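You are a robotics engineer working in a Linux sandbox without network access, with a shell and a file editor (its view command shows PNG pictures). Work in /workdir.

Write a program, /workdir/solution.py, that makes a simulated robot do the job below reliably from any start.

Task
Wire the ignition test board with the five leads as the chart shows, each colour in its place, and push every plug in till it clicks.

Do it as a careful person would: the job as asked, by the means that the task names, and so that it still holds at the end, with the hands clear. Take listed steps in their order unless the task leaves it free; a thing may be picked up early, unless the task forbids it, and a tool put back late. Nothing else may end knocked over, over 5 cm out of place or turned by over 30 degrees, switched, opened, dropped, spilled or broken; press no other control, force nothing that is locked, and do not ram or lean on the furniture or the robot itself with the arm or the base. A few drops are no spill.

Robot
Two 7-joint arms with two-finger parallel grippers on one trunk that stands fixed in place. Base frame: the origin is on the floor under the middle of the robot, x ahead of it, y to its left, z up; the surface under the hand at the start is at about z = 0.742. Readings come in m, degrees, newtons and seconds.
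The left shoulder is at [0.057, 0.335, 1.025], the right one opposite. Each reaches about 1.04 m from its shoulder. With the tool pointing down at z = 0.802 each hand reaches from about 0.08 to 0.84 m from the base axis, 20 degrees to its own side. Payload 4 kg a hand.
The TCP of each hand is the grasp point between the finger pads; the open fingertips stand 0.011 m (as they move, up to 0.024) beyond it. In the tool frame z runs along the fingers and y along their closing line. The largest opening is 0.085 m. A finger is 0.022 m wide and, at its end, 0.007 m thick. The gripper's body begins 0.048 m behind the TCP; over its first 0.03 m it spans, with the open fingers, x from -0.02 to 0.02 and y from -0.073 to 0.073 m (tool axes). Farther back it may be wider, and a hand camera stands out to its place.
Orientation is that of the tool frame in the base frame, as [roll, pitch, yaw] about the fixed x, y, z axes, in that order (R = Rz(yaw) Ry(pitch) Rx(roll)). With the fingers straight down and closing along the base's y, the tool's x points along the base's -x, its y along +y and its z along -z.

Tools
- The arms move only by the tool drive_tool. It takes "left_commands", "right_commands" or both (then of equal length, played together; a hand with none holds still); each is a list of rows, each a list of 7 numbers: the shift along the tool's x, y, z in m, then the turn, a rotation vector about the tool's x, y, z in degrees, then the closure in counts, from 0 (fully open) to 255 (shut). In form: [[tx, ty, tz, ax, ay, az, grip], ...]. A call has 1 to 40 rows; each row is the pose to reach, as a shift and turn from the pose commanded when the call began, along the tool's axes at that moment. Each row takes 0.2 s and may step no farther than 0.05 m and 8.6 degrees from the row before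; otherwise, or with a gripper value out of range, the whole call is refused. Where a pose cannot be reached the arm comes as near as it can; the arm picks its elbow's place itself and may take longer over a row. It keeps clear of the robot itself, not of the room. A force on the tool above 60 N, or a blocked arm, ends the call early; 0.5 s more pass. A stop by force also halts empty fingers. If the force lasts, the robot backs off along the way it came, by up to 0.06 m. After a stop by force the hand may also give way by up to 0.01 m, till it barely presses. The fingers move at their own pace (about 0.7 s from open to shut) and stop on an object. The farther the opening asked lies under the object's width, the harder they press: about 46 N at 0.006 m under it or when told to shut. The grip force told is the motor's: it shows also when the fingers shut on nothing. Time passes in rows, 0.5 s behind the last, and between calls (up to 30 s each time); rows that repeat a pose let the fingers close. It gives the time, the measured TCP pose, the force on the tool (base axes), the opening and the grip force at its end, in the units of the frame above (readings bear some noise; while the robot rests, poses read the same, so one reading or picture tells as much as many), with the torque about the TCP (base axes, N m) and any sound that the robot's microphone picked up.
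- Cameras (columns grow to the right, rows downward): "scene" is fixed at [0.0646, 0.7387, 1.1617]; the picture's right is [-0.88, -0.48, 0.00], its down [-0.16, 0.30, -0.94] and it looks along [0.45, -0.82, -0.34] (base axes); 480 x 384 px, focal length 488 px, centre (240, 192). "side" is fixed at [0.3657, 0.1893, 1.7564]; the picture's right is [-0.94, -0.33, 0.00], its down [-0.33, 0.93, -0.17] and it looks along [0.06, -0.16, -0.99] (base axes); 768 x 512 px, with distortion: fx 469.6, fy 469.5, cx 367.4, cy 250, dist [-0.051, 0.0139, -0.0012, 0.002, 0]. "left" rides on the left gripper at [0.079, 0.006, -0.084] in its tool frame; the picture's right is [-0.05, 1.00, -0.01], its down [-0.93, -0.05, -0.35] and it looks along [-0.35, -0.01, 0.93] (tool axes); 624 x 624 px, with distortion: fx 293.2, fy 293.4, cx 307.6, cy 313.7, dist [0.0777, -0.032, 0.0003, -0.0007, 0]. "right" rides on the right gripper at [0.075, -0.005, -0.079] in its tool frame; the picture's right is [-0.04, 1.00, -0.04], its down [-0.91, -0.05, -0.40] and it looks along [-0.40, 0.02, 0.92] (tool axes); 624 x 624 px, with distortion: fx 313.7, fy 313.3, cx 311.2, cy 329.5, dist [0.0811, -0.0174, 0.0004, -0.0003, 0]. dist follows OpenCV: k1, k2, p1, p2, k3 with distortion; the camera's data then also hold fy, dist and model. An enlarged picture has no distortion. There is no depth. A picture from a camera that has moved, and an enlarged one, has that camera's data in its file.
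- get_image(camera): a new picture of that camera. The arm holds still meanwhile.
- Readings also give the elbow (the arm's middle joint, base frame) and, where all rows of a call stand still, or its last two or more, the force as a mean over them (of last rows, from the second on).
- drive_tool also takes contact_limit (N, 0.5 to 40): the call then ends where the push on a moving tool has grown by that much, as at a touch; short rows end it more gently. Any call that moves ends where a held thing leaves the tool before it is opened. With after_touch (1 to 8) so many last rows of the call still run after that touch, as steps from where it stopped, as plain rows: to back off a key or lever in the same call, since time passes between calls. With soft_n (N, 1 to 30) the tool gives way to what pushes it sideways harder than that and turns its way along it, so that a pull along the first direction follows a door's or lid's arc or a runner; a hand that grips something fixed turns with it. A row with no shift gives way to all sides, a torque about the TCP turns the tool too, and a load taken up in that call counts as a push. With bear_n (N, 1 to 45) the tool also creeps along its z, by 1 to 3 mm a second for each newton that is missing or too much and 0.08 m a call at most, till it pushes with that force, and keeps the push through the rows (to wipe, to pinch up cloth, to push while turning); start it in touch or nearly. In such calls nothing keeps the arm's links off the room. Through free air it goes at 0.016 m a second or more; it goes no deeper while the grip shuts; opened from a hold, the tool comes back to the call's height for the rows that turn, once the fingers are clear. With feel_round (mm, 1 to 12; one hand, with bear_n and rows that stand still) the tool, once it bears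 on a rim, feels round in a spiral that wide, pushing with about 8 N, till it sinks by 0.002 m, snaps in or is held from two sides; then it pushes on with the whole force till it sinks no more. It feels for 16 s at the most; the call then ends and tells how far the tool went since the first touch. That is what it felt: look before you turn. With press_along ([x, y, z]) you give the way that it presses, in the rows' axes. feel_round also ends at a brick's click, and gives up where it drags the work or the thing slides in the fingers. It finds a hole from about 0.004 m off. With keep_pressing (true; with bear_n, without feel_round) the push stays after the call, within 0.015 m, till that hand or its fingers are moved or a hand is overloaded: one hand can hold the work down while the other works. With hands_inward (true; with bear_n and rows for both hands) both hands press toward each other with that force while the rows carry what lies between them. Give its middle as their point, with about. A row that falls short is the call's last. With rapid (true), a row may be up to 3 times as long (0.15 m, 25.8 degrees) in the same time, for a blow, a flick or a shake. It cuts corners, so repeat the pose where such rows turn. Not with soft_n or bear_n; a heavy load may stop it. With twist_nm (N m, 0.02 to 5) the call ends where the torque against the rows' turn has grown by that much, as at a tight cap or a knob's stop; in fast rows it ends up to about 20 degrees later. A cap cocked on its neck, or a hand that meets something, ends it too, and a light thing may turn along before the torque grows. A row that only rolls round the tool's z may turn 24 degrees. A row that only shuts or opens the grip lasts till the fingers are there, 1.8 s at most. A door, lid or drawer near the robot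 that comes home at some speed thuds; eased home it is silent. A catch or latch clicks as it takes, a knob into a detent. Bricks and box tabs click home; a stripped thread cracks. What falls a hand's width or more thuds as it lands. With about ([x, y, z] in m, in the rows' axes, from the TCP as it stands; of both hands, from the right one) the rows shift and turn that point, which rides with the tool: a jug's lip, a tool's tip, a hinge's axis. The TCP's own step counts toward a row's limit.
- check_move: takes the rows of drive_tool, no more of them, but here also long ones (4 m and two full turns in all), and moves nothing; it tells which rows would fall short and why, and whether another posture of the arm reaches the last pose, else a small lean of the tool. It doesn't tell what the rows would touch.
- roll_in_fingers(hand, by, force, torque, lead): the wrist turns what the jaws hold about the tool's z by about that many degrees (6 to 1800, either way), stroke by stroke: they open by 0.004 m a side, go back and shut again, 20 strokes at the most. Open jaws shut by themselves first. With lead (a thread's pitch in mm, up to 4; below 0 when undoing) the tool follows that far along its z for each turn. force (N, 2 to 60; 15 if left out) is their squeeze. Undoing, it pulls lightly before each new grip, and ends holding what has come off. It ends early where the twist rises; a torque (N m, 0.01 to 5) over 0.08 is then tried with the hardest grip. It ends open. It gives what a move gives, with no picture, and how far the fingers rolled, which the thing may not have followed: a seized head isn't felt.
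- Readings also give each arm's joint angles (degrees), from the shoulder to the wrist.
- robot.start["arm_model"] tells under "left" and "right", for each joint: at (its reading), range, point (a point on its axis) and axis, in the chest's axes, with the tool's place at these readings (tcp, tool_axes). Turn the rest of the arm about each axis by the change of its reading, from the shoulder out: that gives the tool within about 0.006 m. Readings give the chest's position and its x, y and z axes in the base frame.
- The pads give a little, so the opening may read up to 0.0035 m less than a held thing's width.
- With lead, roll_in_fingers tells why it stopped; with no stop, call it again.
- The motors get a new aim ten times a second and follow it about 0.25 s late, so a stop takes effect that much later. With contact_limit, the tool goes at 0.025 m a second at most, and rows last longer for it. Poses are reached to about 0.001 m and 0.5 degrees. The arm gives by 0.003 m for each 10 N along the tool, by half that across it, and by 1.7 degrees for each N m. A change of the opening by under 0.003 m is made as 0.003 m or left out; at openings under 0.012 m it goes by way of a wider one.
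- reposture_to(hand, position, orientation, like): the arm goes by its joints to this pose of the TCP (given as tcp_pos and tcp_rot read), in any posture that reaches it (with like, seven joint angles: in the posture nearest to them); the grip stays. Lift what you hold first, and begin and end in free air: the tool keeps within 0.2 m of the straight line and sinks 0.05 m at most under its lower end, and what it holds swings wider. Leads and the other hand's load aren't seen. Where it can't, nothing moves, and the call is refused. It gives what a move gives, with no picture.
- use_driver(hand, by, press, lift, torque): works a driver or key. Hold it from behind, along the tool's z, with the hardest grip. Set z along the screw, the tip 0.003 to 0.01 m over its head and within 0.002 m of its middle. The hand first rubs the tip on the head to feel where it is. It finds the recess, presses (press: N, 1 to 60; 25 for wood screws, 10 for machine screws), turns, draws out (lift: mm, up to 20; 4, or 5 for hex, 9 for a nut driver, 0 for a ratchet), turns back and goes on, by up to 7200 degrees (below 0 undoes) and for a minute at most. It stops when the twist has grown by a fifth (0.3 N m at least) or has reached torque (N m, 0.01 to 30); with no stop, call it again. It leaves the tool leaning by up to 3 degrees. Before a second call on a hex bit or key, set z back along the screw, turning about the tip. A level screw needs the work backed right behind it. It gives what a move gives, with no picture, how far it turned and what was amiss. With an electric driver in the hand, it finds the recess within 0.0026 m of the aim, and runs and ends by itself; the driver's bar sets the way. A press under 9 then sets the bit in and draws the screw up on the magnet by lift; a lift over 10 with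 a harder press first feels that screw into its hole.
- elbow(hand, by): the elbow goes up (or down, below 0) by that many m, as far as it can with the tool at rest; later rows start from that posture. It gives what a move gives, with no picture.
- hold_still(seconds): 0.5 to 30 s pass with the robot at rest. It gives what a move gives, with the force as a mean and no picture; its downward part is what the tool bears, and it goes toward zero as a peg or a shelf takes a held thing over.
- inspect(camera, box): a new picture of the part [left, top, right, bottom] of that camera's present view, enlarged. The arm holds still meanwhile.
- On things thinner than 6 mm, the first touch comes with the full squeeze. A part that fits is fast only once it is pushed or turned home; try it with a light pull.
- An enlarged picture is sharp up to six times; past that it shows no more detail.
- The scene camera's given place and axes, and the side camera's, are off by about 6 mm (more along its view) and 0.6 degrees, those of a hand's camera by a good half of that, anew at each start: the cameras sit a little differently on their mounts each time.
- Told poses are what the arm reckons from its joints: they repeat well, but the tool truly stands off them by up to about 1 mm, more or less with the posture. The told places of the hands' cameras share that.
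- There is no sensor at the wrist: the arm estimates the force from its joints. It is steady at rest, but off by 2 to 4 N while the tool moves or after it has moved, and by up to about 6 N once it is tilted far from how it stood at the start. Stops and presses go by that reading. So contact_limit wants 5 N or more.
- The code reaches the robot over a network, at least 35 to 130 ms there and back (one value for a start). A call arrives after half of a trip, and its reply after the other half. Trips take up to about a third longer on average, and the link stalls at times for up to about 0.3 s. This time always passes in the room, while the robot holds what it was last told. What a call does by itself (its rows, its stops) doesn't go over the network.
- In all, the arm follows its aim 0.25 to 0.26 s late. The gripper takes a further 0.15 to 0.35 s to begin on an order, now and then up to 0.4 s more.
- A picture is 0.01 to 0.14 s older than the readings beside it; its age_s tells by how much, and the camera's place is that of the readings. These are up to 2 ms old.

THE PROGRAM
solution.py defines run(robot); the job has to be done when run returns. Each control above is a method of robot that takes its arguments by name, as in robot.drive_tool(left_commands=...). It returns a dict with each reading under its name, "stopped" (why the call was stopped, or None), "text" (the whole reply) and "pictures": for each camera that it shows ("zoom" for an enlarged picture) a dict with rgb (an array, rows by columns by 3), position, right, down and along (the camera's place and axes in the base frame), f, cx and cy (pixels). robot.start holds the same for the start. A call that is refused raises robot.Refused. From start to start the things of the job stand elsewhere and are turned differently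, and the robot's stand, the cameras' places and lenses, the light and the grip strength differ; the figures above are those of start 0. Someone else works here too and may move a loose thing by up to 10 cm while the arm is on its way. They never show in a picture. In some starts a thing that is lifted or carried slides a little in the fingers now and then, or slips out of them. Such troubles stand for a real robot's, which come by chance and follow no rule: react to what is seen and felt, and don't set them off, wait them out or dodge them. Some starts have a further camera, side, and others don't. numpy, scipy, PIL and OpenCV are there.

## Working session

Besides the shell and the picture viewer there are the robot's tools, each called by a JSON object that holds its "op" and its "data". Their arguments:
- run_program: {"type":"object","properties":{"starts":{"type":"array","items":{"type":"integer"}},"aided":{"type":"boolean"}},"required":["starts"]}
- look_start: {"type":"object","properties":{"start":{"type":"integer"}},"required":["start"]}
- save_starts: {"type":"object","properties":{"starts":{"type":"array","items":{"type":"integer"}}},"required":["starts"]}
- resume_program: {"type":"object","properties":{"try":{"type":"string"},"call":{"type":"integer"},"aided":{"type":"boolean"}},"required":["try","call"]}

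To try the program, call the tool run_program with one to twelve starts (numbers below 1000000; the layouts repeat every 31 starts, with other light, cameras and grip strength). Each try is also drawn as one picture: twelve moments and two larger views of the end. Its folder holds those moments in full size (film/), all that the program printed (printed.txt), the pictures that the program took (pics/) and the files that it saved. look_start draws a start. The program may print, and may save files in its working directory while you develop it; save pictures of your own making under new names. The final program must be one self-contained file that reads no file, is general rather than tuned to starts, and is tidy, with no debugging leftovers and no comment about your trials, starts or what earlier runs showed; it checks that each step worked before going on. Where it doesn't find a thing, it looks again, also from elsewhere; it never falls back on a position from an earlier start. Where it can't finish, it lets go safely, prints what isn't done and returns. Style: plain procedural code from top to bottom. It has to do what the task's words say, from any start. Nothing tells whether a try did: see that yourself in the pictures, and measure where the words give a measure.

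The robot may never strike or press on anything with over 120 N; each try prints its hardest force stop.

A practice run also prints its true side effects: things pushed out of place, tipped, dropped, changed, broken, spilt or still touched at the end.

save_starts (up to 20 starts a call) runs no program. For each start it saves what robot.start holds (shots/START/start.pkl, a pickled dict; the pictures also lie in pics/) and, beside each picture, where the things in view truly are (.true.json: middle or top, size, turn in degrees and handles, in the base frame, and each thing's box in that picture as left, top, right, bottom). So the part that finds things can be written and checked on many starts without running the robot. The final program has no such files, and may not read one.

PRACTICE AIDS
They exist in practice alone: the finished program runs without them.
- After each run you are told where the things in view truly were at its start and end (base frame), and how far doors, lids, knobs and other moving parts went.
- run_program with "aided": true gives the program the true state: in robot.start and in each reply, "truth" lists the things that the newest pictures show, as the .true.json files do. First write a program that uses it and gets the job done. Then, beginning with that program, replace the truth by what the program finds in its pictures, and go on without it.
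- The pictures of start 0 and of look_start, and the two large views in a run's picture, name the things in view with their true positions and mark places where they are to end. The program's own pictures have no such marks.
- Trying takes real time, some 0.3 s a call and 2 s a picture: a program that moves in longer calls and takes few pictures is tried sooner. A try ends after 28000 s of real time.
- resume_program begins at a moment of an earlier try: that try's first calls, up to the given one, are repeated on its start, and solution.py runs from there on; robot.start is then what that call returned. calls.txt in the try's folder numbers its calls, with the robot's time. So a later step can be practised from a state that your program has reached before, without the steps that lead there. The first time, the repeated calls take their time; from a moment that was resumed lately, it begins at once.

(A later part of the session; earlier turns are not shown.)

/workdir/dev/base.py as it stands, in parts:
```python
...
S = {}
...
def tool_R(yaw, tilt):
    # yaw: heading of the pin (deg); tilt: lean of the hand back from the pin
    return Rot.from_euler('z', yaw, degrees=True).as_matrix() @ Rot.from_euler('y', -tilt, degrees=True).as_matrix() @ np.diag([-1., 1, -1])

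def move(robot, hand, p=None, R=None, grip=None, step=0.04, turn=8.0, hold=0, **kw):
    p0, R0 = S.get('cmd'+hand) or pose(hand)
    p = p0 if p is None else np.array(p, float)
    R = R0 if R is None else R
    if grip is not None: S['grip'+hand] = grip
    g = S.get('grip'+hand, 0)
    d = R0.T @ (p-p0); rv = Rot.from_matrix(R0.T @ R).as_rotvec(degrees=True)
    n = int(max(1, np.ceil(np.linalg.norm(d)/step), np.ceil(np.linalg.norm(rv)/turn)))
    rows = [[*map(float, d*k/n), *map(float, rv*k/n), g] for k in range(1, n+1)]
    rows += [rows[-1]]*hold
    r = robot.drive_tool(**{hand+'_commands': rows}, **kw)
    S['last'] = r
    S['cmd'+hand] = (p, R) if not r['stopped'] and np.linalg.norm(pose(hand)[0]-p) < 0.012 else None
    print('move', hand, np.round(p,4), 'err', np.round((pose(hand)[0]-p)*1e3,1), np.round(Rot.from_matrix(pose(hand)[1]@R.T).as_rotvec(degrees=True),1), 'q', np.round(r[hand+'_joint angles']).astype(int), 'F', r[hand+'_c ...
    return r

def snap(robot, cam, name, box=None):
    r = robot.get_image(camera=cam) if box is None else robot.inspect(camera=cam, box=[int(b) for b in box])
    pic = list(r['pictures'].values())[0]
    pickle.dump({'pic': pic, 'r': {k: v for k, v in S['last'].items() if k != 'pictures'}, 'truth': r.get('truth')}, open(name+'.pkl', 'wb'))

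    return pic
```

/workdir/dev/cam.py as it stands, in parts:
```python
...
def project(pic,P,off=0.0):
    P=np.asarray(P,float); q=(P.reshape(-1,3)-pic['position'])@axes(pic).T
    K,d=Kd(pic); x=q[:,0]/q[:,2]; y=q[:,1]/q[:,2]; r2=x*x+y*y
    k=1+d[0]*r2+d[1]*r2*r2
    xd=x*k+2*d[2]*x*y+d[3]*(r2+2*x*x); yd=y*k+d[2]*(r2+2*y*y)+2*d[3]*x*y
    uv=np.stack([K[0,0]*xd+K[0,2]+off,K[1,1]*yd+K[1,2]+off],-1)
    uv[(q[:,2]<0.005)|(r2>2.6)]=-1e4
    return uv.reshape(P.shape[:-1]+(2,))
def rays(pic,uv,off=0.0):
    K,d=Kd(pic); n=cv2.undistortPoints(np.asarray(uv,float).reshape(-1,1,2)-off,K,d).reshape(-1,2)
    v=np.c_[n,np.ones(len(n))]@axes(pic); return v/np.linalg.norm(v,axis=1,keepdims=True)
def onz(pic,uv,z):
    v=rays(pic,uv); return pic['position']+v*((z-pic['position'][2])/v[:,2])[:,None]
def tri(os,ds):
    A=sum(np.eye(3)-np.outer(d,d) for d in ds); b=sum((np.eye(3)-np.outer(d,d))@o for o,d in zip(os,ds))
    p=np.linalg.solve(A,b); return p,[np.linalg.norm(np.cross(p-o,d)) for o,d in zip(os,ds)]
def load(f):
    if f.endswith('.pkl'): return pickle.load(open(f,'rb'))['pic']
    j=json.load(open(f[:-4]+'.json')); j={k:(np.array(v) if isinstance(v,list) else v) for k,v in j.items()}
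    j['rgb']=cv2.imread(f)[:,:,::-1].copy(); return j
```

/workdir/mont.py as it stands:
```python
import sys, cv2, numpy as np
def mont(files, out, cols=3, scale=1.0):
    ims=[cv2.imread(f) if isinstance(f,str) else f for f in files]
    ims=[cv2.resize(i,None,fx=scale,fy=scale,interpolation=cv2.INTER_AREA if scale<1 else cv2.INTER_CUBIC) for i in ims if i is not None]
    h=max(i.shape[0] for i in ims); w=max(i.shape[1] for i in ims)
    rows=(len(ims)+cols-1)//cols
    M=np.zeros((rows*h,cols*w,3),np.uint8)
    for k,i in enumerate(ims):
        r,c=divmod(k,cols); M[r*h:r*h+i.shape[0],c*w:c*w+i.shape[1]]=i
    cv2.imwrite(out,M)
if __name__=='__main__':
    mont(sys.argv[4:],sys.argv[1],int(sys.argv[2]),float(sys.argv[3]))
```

{"op": "run_program", "data": {"starts": [0], "aided": true}}

```text
start 0: the program ran to its end; ended at 135 s after 54 calls; force stops 0; side effects: none; picture: runs/004_start0/film.png
truly, at the start (base frame, m): red lead middle [0.447, 0.058, 0.745]; red plug middle [0.577, 0.094, 0.748], turned -74.0 degrees; red plug middle [0.536, 0.003, 0.748], turned -82.0 degrees; orange lead middle [0.367, -0.211, 0.745]; orange plug middle [0.503, -0.196, 0.748], turned -88.0 degrees; orange plug middle [0.452, -0.268, 0.748], turned -102.0 degrees; green lead middle [0.489, 0.264, 0.746]; green plug middle [0.597, 0.312, 0.748], turned -79.0 degrees; green plug middle [0.607, 0.261, 0.748], turned -78.0 degrees; blue lead middle [0.406, -0.11, 0.745]; blue plug middle [0.512, -0.047, 0.748], turned -65.0 degrees; blue plug middle [0.511, -0.086, 0.748], turned -66.0 degrees; yellow lead middle [0.46, 0.251, 0.749]; yellow plug middle [0.548, 0.187, 0.749], turned -160.0 degrees; yellow plug middle [0.512, 0.144, 0.748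], turned -128.0 degrees; ignition test board middle [0.664, -0.002, 0.823], turned -103.0 degrees
truly, at the end (base frame, m): red lead middle [0.447, 0.058, 0.745]; red plug middle [0.577, 0.094, 0.748], turned -74.0 degrees; red plug middle [0.536, 0.003, 0.748], turned -82.0 degrees; orange lead middle [0.367, -0.211, 0.745]; orange plug middle [0.503, -0.196, 0.748], turned -88.0 degrees; orange plug middle [0.452, -0.268, 0.748], turned -102.0 degrees; green lead middle [0.489, 0.264, 0.746]; green plug middle [0.597, 0.312, 0.748], turned -79.0 degrees; green plug middle [0.607, 0.261, 0.748], turned -78.0 degrees; blue lead middle [0.406, -0.11, 0.745]; blue plug middle [0.512, -0.047, 0.748], turned -65.0 degrees; blue plug middle [0.511, -0.086, 0.748], turned -66.0 degrees; yellow lead middle [0.46, 0.251, 0.749]; yellow plug middle [0.548, 0.187, 0.749], turned -160.0 degrees; yellow plug middle [0.512, 0.144, 0.748], turned -128.0 degrees; ignition test board middle [0.664, -0.002, 0.823], turned -103.0 degrees
-0.14  0.8 ] err [-0.2 -0.2  0.4] [ 0.1 -0.1  0. ] q [  -6   51  -56  108 -110  -53  -99] F [2.5, 0.0, -1.8] w 0.0851 0.1 None t 116.1 {}
move right [ 0.501 -0.14   0.8  ] err [-0.2  0.4  0.4] [ 0.1 -0.1  0. ] q [  -6   52  -56  108 -110  -53  -99] F [2.5, 0.0, -1.4] w 0.0851 0.0 None t 116.9 {}
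move right [ 0.502 -0.14   0.8  ] err [ 0.4 -0.1  0.2] [ 0.1 -0.1  0. ] q [  -6   52  -56  107 -110  -53  -99] F [1.8, 0.5, -1.6] w 0.0851 0.1 None t 117.6 {}
move right [ 0.503 -0.14   0.8  ] err [0.  0.6 0.1] [ 0.1 -0.1  0. ] q [  -6   52  -56  107 -110  -53  -99] F [1.8, -0.1, -2.2] w 0.0851 0.1 None t 118.4 {}
move right [ 0.503  -0.1395  0.8   ] err [0.  0.  0.2] [ 0.1 -0.1  0. ] q [  -6   52  -56  107 -110  -53  -99] F [1.7, -0.2, -2.2] w 0.0851 0.0 None t 119.1 {}
move right [ 0.503 -0.139  0.8  ] err [0.7 0.  0.4] [ 0.1 -0.1  0. ] q [  -6   52  -56  107 -110  -53  -99] F [1.7, -0.2, -2.4] w 0.0851 0.0 None t 119.9 {}
move right [ 0.503  -0.139   0.8005] err [ 0.6 -0.1 -0.1] [ 0.1 -0.1  0. ] q [  -6   52  -56  107 -110  -53  -99] F [1.8, -0.2, -2.4] w 0.0851 0.0 None t 120.6 {}
move right [ 0.503 -0.139  0.801] err [1.2 0.  0.4] [ 0.1 -0.1  0. ] q [  -6   52  -56  107 -110  -53  -98] F [1.7, -0.3, -2.7] w 0.0851 0.2 None t 121.4 {}
move right [ 0.503 -0.139  0.801] err [1.1 0.  0.2] [ 0.1 -0.1  0. ] q [  -6   52  -56  107 -110  -53  -98] F [1.6, -0.3, -2.9] w 0.0851 0.0 None t 122.2 {}
move right [ 0.503  -0.1395  0.8005] err [ 0.7  0.6 -0.4] [ 0.1 -0.1  0. ] q [  -6   52  -55  107 -110  -53  -98] F [1.2, -0.2, -2.2] w 0.0851 0.0 None t 122.9 {}
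move right [ 0.503 -0.14   0.8  ] err [ 0.1 -0.8  0. ] [ 0.1 -0.1  0. ] q [  -6   52  -56  107 -110  -54  -99] F [1.6, 0.3, -2.2] w 0.0851 0.1 None t 123.7 {}
move right [ 0.5  -0.14  0.8 ] err [ 0.9 -0.3  0. ] [ 0.1 -0.1  0. ] q [  -6   52  -56  108 -110  -54  -99] F [2.0, 0.5, -1.1] w 0.0851 0.1 None t 124.4 {}
move right [ 0.42 -0.14  0.9 ] err [ 0.4 -0.4 -0.1] [ 0.1 -0.4  0.2] q [ -16   46  -74  106 -132  -68  -74] F [1.1, 0.0, -1.2] w 0.0217 0.1 None t 125.9 {}
move left [0.42 0.25 1.  ] err [ 0.6 -0.6 -0.3] [-0.1 -0.1  0.2] q [ -52   77 -122  107 -126  -88   23] F [0.0, -0.9, -0.6] w 0.0851 0.0 None t 129.0 {}
move left [0.42 0.18 1.08] err [-0.5  0.3 -0.2] [-0.2 -0.2  0.2] q [ -52   98 -132  112 -130  -67   24] F [1.5, 1.3, -0.7] w 0.0851 0.1 None t 131.6 {}
move right [ 0.42 -0.14  0.9 ] err [ 0.1 -0.2 -0.1] [0.2 0.  0.3] q [ -18   61  -92  105 -119  -84    4] F [1.4, -0.2, -2.3] w 0.0217 0.0 None t 134.6 {}
```

```bash
cd /workdir; cd $(ls -d runs/* | tail -1); cut -c1-200 printed.txt | sed 's/ F \[.*None//; s/  */ /g' | paste -sd'\n' | awk '/elbow/{printf "%s\n",$0; next}{printf "\n%s",$0}' | grep .; python3 ../../mont.py ../../v/a.png 3 1 $(ls pics/*.png | grep -v 000_ )
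```

```text
13.2 None [-53.4, 6.8, -64.8, 97.1, -173.6, -80.1, -12.5] [0.38, 0.2998, 1.0801] [179.8, 0.0, -179.9] [0.079, 0.3709, 1.4429]
25.6 None [-50.4, 6.0, -60.7, 97.1, -174.7, -80.1, -11.2] [0.3799, -0.2998, 1.0801] [-180.0, -0.1, 179.9] [0.078, -0.3649, 1.4439]
move left [0.47 0.3 0.86] err [-0.8 -1.2 -0.2] [-0.1 0.3 0.2] q [ -26 29 -42 120 -139 -32 -44] t 27.6 {} elbow [0.2351, 0.423, 1.3961]
move left [0.47 0.3 0.86] err [ 0. -0.9 -0.5] [-0.3 -0.1 -0. ] q [ -3 28 -21 113 -148 -42 -100] t 29.7 {} elbow [0.254, 0.3451, 1.3981]
move left [0.47 0.3 0.86] err [ 0. -1.1 -0.5] [-0.3 -0.2 0. ] q [ 5 32 -8 102 -164 -55 -143] t 31.9 {} elbow [0.2849, 0.3139, 1.38]
move left [0.47 0.3 0.86] err [-0.3 -0.7 0.2] [-0.1 -0.2 0.1] q [ -26 28 -42 120 -138 -32 -45] t 35.4 {} elbow [0.2342, 0.4221, 1.3969]
move left [0.47 0.3 0.86] err [ 0.6 -0.1 0.5] [-0. -0.1 -0.1] q [ -47 45 -67 114 -134 -46 17] t 37.5 {} elbow [0.2528, 0.5491, 1.328]
move left [0.47 0.3 0.86] err [ 0.1 -0.4 -0.1] [-0.4 -0.2 -0. ] q [ -45 60 -80 102 -130 -71 73] t 39.7 {} elbow [0.3091, 0.5941, 1.2378]
move left [0.47 0.3 0.86] err [ 0.1 -0.5 0.3] [-0.2 -0.1 0.3] q [ -26 28 -42 120 -139 -32 -45] t 43.2 {} elbow [0.234, 0.4229, 1.3972]
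move left [0.47 0. 0.86] err [0.4 0.3 1. ] [-0.2 -0. 0.1] q [ 21 40 -36 95 -138 -50 -76] t 46.2 {} elbow [0.3128, 0.238, 1.3481]
move left [0.47 0. 0.86] err [ 0.2 -0.1 1.5] [-0.4 -0. -0. ] q [ 34 43 -21 82 -152 -63 -124] t 49.1 {} elbow [0.302, 0.175, 1.3319]
move left [0.47 0. 0.86] err [ 0. -1. 0.9] [-0.3 -0.1 0. ] q [ 36 48 -10 70 -169 -74 -167] t 51.2 {} elbow [0.3141, 0.151, 1.3089]
move left [0.47 0. 0.86] err [ 0.4 -0.4 1.3] [-0.1 -0.2 -0.3] q [ 21 40 -36 95 -137 -50 -77] t 54.8 {} elbow [0.3129, 0.2381, 1.348]
move left [0.47 0. 0.86] err [ 0.2 -0.9 1.1] [-0.2 -0. -0. ] q [ 3 48 -57 97 -131 -49 -17] t 56.9 {} elbow [0.3679, 0.3241, 1.3118]
move left [0.47 0. 0.86] err [ 0.2 -0.1 0.9] [-0.1 0.2 -0.2] q [ -2 62 -73 85 -129 -69 47] t 59.1 {} elbow [0.4291, 0.3551, 1.226]
move left [0.47 0. 0.86] err [-0.1 -0.6 0.9] [-0.5 -0. -0. ] q [ 21 40 -36 96 -137 -49 -77] t 62.6 {} elbow [0.3142, 0.239, 1.3481]
move left [ 0.5 -0.15 0.86] err [ 0.2 -0.2 1.2] [ 0.1 -0. 0. ] q [ 37 55 -34 63 -138 -66 -74] t 64.0 {}
move left [0.3 0.45 1. ] err [ 1. -0.2 -0.2] [-0.2 -0.2 -0.1] q [ -98 53 -126 124 -132 -83 -40] t 69.5 {}
move right [ 0.47 -0.3 0.86] err [-0.1 0.2 0.2] [-0.1 -0.1 0.2] q [ -24 28 -40 120 -140 -31 -43] t 71.2 {} elbow [0.2331, -0.4159, 1.3989]
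move right [ 0.47 -0.3 0.86] err [ 1.1 -0.2 0.1] [ 0.1 -0.4 0.1] q [ -46 44 -66 114 -135 -44 19] t 73.4 {} elbow [0.2512, -0.5441, 1.3331]
move right [ 0.47 -0.3 0.86] err [ 0.6 -0.2 0.4] [ 0.2 -0.2 0.2] q [ -45 60 -79 102 -130 -71 74] t 75.6 {} elbow [0.309, -0.593, 1.24]
move right [ 0.47 -0.3 0.86] err [0.9 0.2 0.6] [-0. -0.1 -0.1] q [ -25 28 -40 120 -140 -32 -43] t 79.1 {} elbow [0.2338, -0.4191, 1.3981]
move right [ 0.47 -0.3 0.86] err [-0.1 0.5 0. ] [-0.1 -0.3 0.1] q [ -1 28 -19 114 -148 -42 -100] t 81.3 {} elbow [0.2529, -0.3401, 1.3989]
move right [ 0.47 -0.3 0.86] err [ 0.7 0.3 -0.6] [-0.1 -0. 0. ] q [ 7 33 -6 102 -165 -55 -142] t 83.4 {} elbow [0.2849, -0.3101, 1.38]
move right [ 0.47 -0.3 0.86] err [1. 0.2 0.4] [ 0. -0.2 0.1] q [ -24 28 -39 120 -140 -31 -43] t 87.0 {} elbow [0.2331, -0.416, 1.3991]
move right [ 0.47 -0. 0.86] err [ 0. 0.5 -0.5] [-0.3 -0.1 -0.2] q [ 23 40 -33 95 -139 -49 -76] t 89.1 {} elbow [0.3092, -0.232, 1.3487]
move right [ 0.47 -0. 0.86] err [ 0.1 -0.4 0.4] [-0.1 -0.3 -0.1] q [ 3 47 -56 97 -132 -49 -16] t 91.3 {} elbow [0.365, -0.3222, 1.315]
move right [ 0.47 -0. 0.86] err [-0.7 0.3 -0.2] [ 0. -0.1 0.2] q [ -2 62 -72 86 -129 -68 47] t 93.4 {} elbow [0.4272, -0.3541, 1.2289]
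move right [ 0.47 -0. 0.86] err [-0.1 0.6 0.4] [-0. 0. -0.2] q [ 23 40 -34 95 -139 -49 -76] t 97.0 {} elbow [0.3091, -0.2329, 1.3501]
move right [ 0.47 -0. 0.86] err [-0.4 0.4 0.4] [ 0.2 -0.2 -0. ] q [ 35 43 -19 82 -153 -63 -124] t 99.1 {} elbow [0.2991, -0.171, 1.3331]
move right [ 0.47 -0. 0.86] err [ 0.2 0. -0.2] [ 0.3 -0.2 -0.2] q [ 37 48 -8 71 -170 -73 -167] t 101.3 {} elbow [0.3111, -0.149, 1.309]
move right [ 0.47 -0. 0.86] err [0.1 0.5 0.3] [-0.2 -0.4 0.1] q [ 22 40 -34 96 -138 -49 -77] t 104.8 {} elbow [0.31, -0.2339, 1.349]
move right [0.5 0.15 0.86] err [-0.1 0.5 0.3] [-0.2 -0.1 -0. ] q [ 38 55 -33 63 -139 -66 -74] t 106.2 {}
move right [ 0.3 -0.45 1. ] err [ 0. -0.2 -0.5] [ 0.2 -0.3 0. ] q [-100 51 -125 124 -133 -81 -38] t 111.1 {}
move right [ 0.5 -0.14 0.85] err [-0.1 0.1 0.4] [ 0.1 -0.1 0. ] q [ -9 48 -61 105 -116 -58 -94] t 114.4 {}
move right [ 0.5 -0.14 0.8 ] err [-0.2 -0.2 0.4] [ 0.1 -0.1 0. ] q [ -6 51 -56 108 -110 -53 -99] t 116.1 {}
move right [ 0.501 -0.14 0.8 ] err [-0.2 0.4 0.4] [ 0.1 -0.1 0. ] q [ -6 52 -56 108 -110 -53 -99] t 116.9 {}
move right [ 0.502 -0.14 0.8 ] err [ 0.4 -0.1 0.2] [ 0.1 -0.1 0. ] q [ -6 52 -56 107 -110 -53 -99] t 117.6 {}
move right [ 0.503 -0.14 0.8 ] err [0. 0.6 0.1] [ 0.1 -0.1 0. ] q [ -6 52 -56 107 -110 -53 -99] t 118.4 {}
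move right [ 0.503 -0.1395 0.8 ] err [0. 0. 0.2] [ 0.1 -0.1 0. ] q [ -6 52 -56 107 -110 -53 -99] t 119.1 {}
move right [ 0.503 -0.139 0.8 ] err [0.7 0. 0.4] [ 0.1 -0.1 0. ] q [ -6 52 -56 107 -110 -53 -99] t 119.9 {}
move right [ 0.503 -0.139 0.8005] err [ 0.6 -0.1 -0.1] [ 0.1 -0.1 0. ] q [ -6 52 -56 107 -110 -53 -99] t 120.6 {}
move right [ 0.503 -0.139 0.801] err [1.2 0. 0.4] [ 0.1 -0.1 0. ] q [ -6 52 -56 107 -110 -53 -98] t 121.4 {}
move right [ 0.503 -0.139 0.801] err [1.1 0. 0.2] [ 0.1 -0.1 0. ] q [ -6 52 -56 107 -110 -53 -98] t 122.2 {}
move right [ 0.503 -0.1395 0.8005] err [ 0.7 0.6 -0.4] [ 0.1 -0.1 0. ] q [ -6 52 -55 107 -110 -53 -98] t 122.9 {}
move right [ 0.503 -0.14 0.8 ] err [ 0.1 -0.8 0. ] [ 0.1 -0.1 0. ] q [ -6 52 -56 107 -110 -54 -99] t 123.7 {}
move right [ 0.5 -0.14 0.8 ] err [ 0.9 -0.3 0. ] [ 0.1 -0.1 0. ] q [ -6 52 -56 108 -110 -54 -99] t 124.4 {}
move right [ 0.42 -0.14 0.9 ] err [ 0.4 -0.4 -0.1] [ 0.1 -0.4 0.2] q [ -16 46 -74 106 -132 -68 -74] t 125.9 {}
move left [0.42 0.25 1. ] err [ 0.6 -0.6 -0.3] [-0.1 -0.1 0.2] q [ -52 77 -122 107 -126 -88 23] t 129.0 {}
move left [0.42 0.18 1.08] err [-0.5 0.3 -0.2] [-0.2 -0.2 0.2] q [ -52 98 -132 112 -130 -67 24] t 131.6 {}
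move right [ 0.42 -0.14 0.9 ] err [ 0.1 -0.2 -0.1] [0.2 0. 0.3] q [ -18 61 -92 105 -119 -84 4] t 134.6 {}
```

View /workdir/v/a.png

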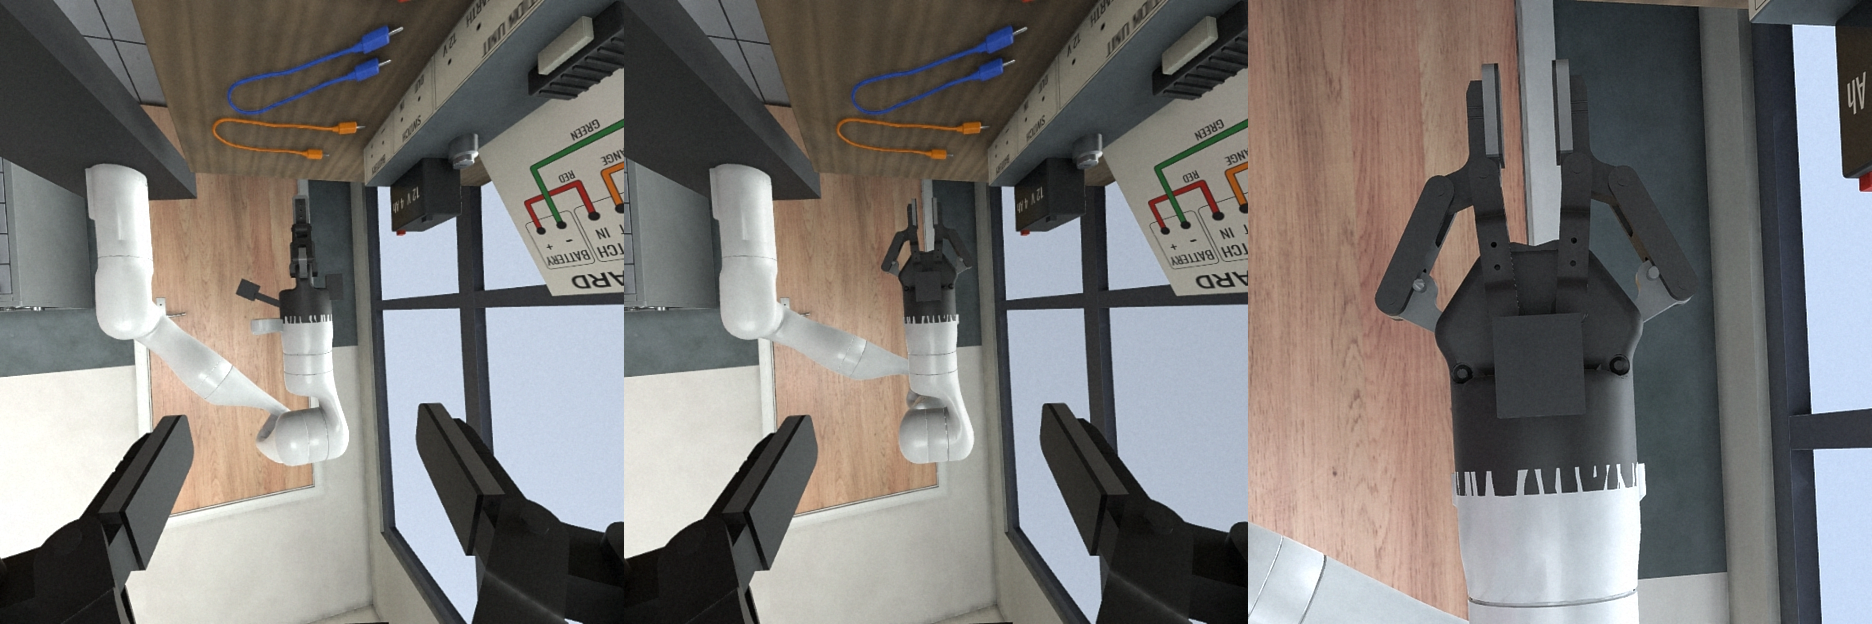

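```bash
cd /workdir; cat >> dev/cam.py <<'E'
def plane_view(pic,o,a,b,ra,rb,res,grid=0.01):
    A,B=np.meshgrid(np.arange(ra[0],ra[1],res),np.arange(rb[0],rb[1],res))
    uv=project(pic,np.array(o)+A[...,None]*np.array(a)+B[...,None]*np.array(b)).astype(np.float32)
    im=cv2.remap(pic['rgb'],uv[...,0],uv[...,1],cv2.INTER_CUBIC)[:,:,::-1].copy()
    im=(255*(im/255.)**0.6).astype(np.uint8)
    if grid:
        ov=im.copy()
        for k in range(int(np.ceil(ra[0]/grid)),int(ra[1]/grid)+1):
            x=int(round((k*grid-ra[0])/res)); cv2.line(ov,(x,0),(x,im.shape[0]),(0,0,255) if k==0 else (0,255,255),1)
        for k in range(int(np.ceil(rb[0]/grid)),int(rb[1]/grid)+1):
            y=int(round((k*grid-rb[0])/res)); cv2.line(ov,(0,y),(im.shape[1],y),(0,0,255) if k==0 else (0,255,255),1)
        im=cv2.addWeighted(im,.7,ov,.3,0)
        for k in range(int(np.ceil(ra[0]/grid)),int(ra[1]/grid)+1):
            if k%2==0: cv2.putText(im,str(int(round(k*grid*1000))),(int((k*grid-ra[0])/res)-8,12),0,.4,(255,0,0),1)
        for k in range(int(np.ceil(rb[0]/grid)),int(rb[1]/grid)+1):
            if k%2==0: cv2.putText(im,str(int(round(k*grid*1000))),(0,int((k*grid-rb[0])/res)+4),0,.4,(255,0,0),1)
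    return im
E
python3 - <<'E'
import sys; sys.path.insert(0,'dev'); sys.path.insert(0,'.')
from cam import *; from mont import mont
R='runs/004_start0/'
a=plane_view(load(R+'g0.pkl'),[.42,-.14,.9],[-1,0,0],[0,0,-1],(-.09,.13),(-.24,.04),0.0004)
b=plane_view(load(R+'g2.pkl'),[.42,-.129,.9],[-1,0,0],[0,0,-1],(-.075,.075),(-.10,.04),0.0002)
n=np.array([np.cos(np.radians(-12.55)), np.sin(np.radians(-12.55)), 0]); w=np.array([-n[1],n[0],0])
mont([a,b],'v/a.png',2)
# board parts by triangulation in board frame (origin: EARTH socket on table)
np.set_printoptions(precision=1,suppress=True)
o=np.array([0.5941,-0.0082,0.742])+0.004*n-0.003*w
a0=load('runs/002_start0/a0.pkl'); r0=load('shots/0/pics/000_right.png'); l0=load('shots/0/pics/000_left.png'); g0=load(R+'g0.pkl'); sc=load('runs/002_start0/a11.pkl'); a1=load('runs/002_start0/a1.pkl')
def T(name,*obs):
    p,e=tri([p['position'] for p,_ in obs],[rays(p,uv)[0] for p,uv in obs]); d=p-o; print(name,np.array([d@n,d@w,d[2]])*1e3,np.array(e)*1e3)
def Z(name,p,uv,z):
    d=onz(p,uv,.742+z)[0]-o; print(name,np.array([d@n,d@w,d[2]])*1e3)
T('bat front-left bottom',(a0,(128,347)),(r0,(281,412)))
T('bat front-left top',(a0,(112,432)),(r0,(279,458)))
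T('switch top',(a0,(180,382)),(r0,(315,456)))
T('coil top',(a0,(553,377)),(l0,(279,479)))
T('unit front top right',(a0,(291,356)),(l0,(80,434)))
Z('bat front right top',r0,(185,450),.15); Z('bat back left top',r0,(273,515),.15)
Z('board right end',r0,(212,343),0);Z('board left end',l0,(326,388),0); Z('board top left back',l0,(318,478),.06); Z('board top left front',l0,(328,414),.06)
for uv in [(212,489),(344,478),(429,474)]: print(rays(a0,uv))
a2=load('runs/002_start0/a2.pkl')
T('chart dot 9',(a0,(212,489)),(a2,(194,583))); T('chart dot 4',(a0,(344,478)),(a2,(353,569))); T('chart dot 1',(a0,(429,474)),(a2,(456,565))); T('chart green corner',(a0,(318,407)),(a2,(322,484)))
E
```

```text
bat front-left bottom [  47.3 -158.7   66.1] [0.7 0.7]
bat front-left top [  45.  -154.7  146.2] [6.1 6.1]
switch top [  78.3 -113.2   96.4] [1.4 1.4]
coil top [ 75.7 262.9 117.1] [3.1 3.1]
unit front top right [68.7 -0.1 84.1] [6.7 6.7]
bat front right top [  34.4 -245.8  150. ]
bat back left top [ 110.5 -154.2  150. ]
board right end [  -0.1 -260.2    0. ]
board left end [ 11.8 319.4   0. ]
board top left back [135.7 326.5  60. ]
board top left front [ 14.  318.7  60. ]
[[ 0.9 -0.5 -0.1]]
[[ 1.  -0.1 -0.1]]
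[[ 1.   0.1 -0.1]]
chart dot 9 [ 251.5 -120.3  180. ] [0.2 0.2]
chart dot 4 [244.3  60.  179.4] [0.4 0.4]
chart dot 1 [239.8 174.2 180.3] [0. 0.]
chart green corner [180.6  30.2 100.1] [0.3 0.3]
```

View /workdir/v/a.png

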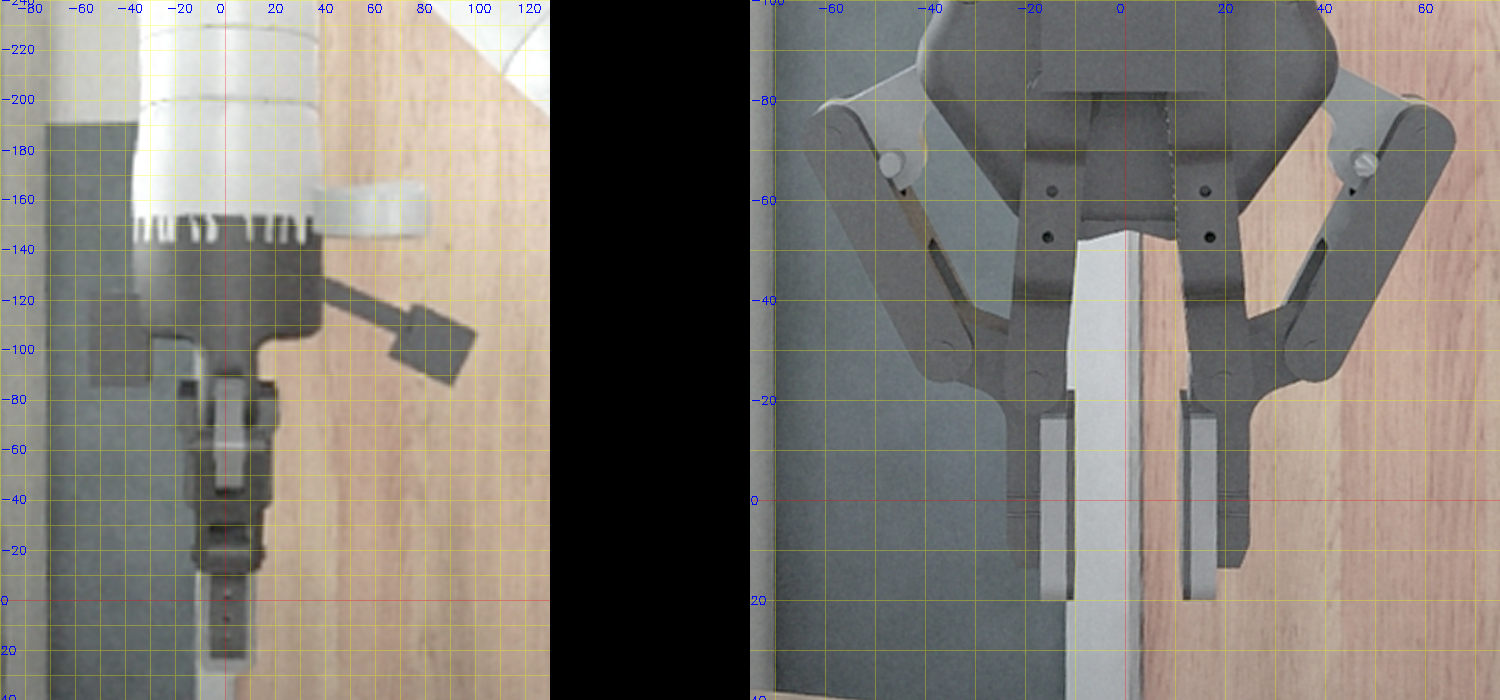

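```bash
cd /workdir; sed -i "s/^    print('move'/    if S.get('v') or r['stopped'] or S['cmd'+hand] is None: print('move'/" dev/base.py; cat dev/base.py - > solution.py <<'E'

def run(robot):
    S['last'] = robot.start
    tr = robot.start['truth']
    b = [t for t in tr if t['name'] == 'ignition test board']
    plugs = [t for t in tr if t['name'].endswith(' plug') and t['name'].split()[0] in ('red', 'green', 'blue', 'yellow', 'orange')]
    for h, s in (('left', 1), ('right', -1)):
        S['last'] = robot.reposture_to(hand=h, position=[0.38, 0.3*s, 1.08], orientation=[180, 0, 180], like=[-53, 20, -70, 97, -160, -80, -20])
        print(S['last'][h+'_joint angles'], S['last']['time'])
    move(robot, 'right', [0.35, -0.03, 1.0], tool_R(0, 35))
    snap(robot, 'right', 's0')
    for k in range(3):
        snap(robot, 'right', 's%d' % (k+1), [k*192, 190, k*192+240, 430])
    move(robot, 'right', [0.42, -0.03, 1.08], tool_R(0, 50))
    snap(robot, 'right', 'c0')
    snap(robot, 'right', 'c1', [112, 130, 512, 530])
    c = np.mean([t['centre'] for t in plugs], axis=0)
    for h, s in (('right', -1), ('left', 1)):
        move(robot, h, [c[0]-0.04, c[1]+0.2*s, 1.04], tool_R(0, 0))
    for h in ('right', 'left'):
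        snap(robot, h, 'o'+h)
    pickle.dump(tr, open('truth.pkl', 'wb'))
    for h, s in (('right', -1), ('left', 1)):
        o = 'left' if h == 'right' else 'right'
        move(robot, o, [0.36, -0.42*s, 1.06], tool_R(0, 0))
        for j, t in enumerate(sorted(plugs, key=lambda t: -s*t['centre'][1])[1:5:2]):
            p = np.array(t['centre'])
            move(robot, h, [p[0]+0.03, p[1], 0.95], tool_R(0, 0))
            snap(robot, h, 't%s%d' % (h, j), [200, 140, 420, 360])
E
```

```text
(no output)
```

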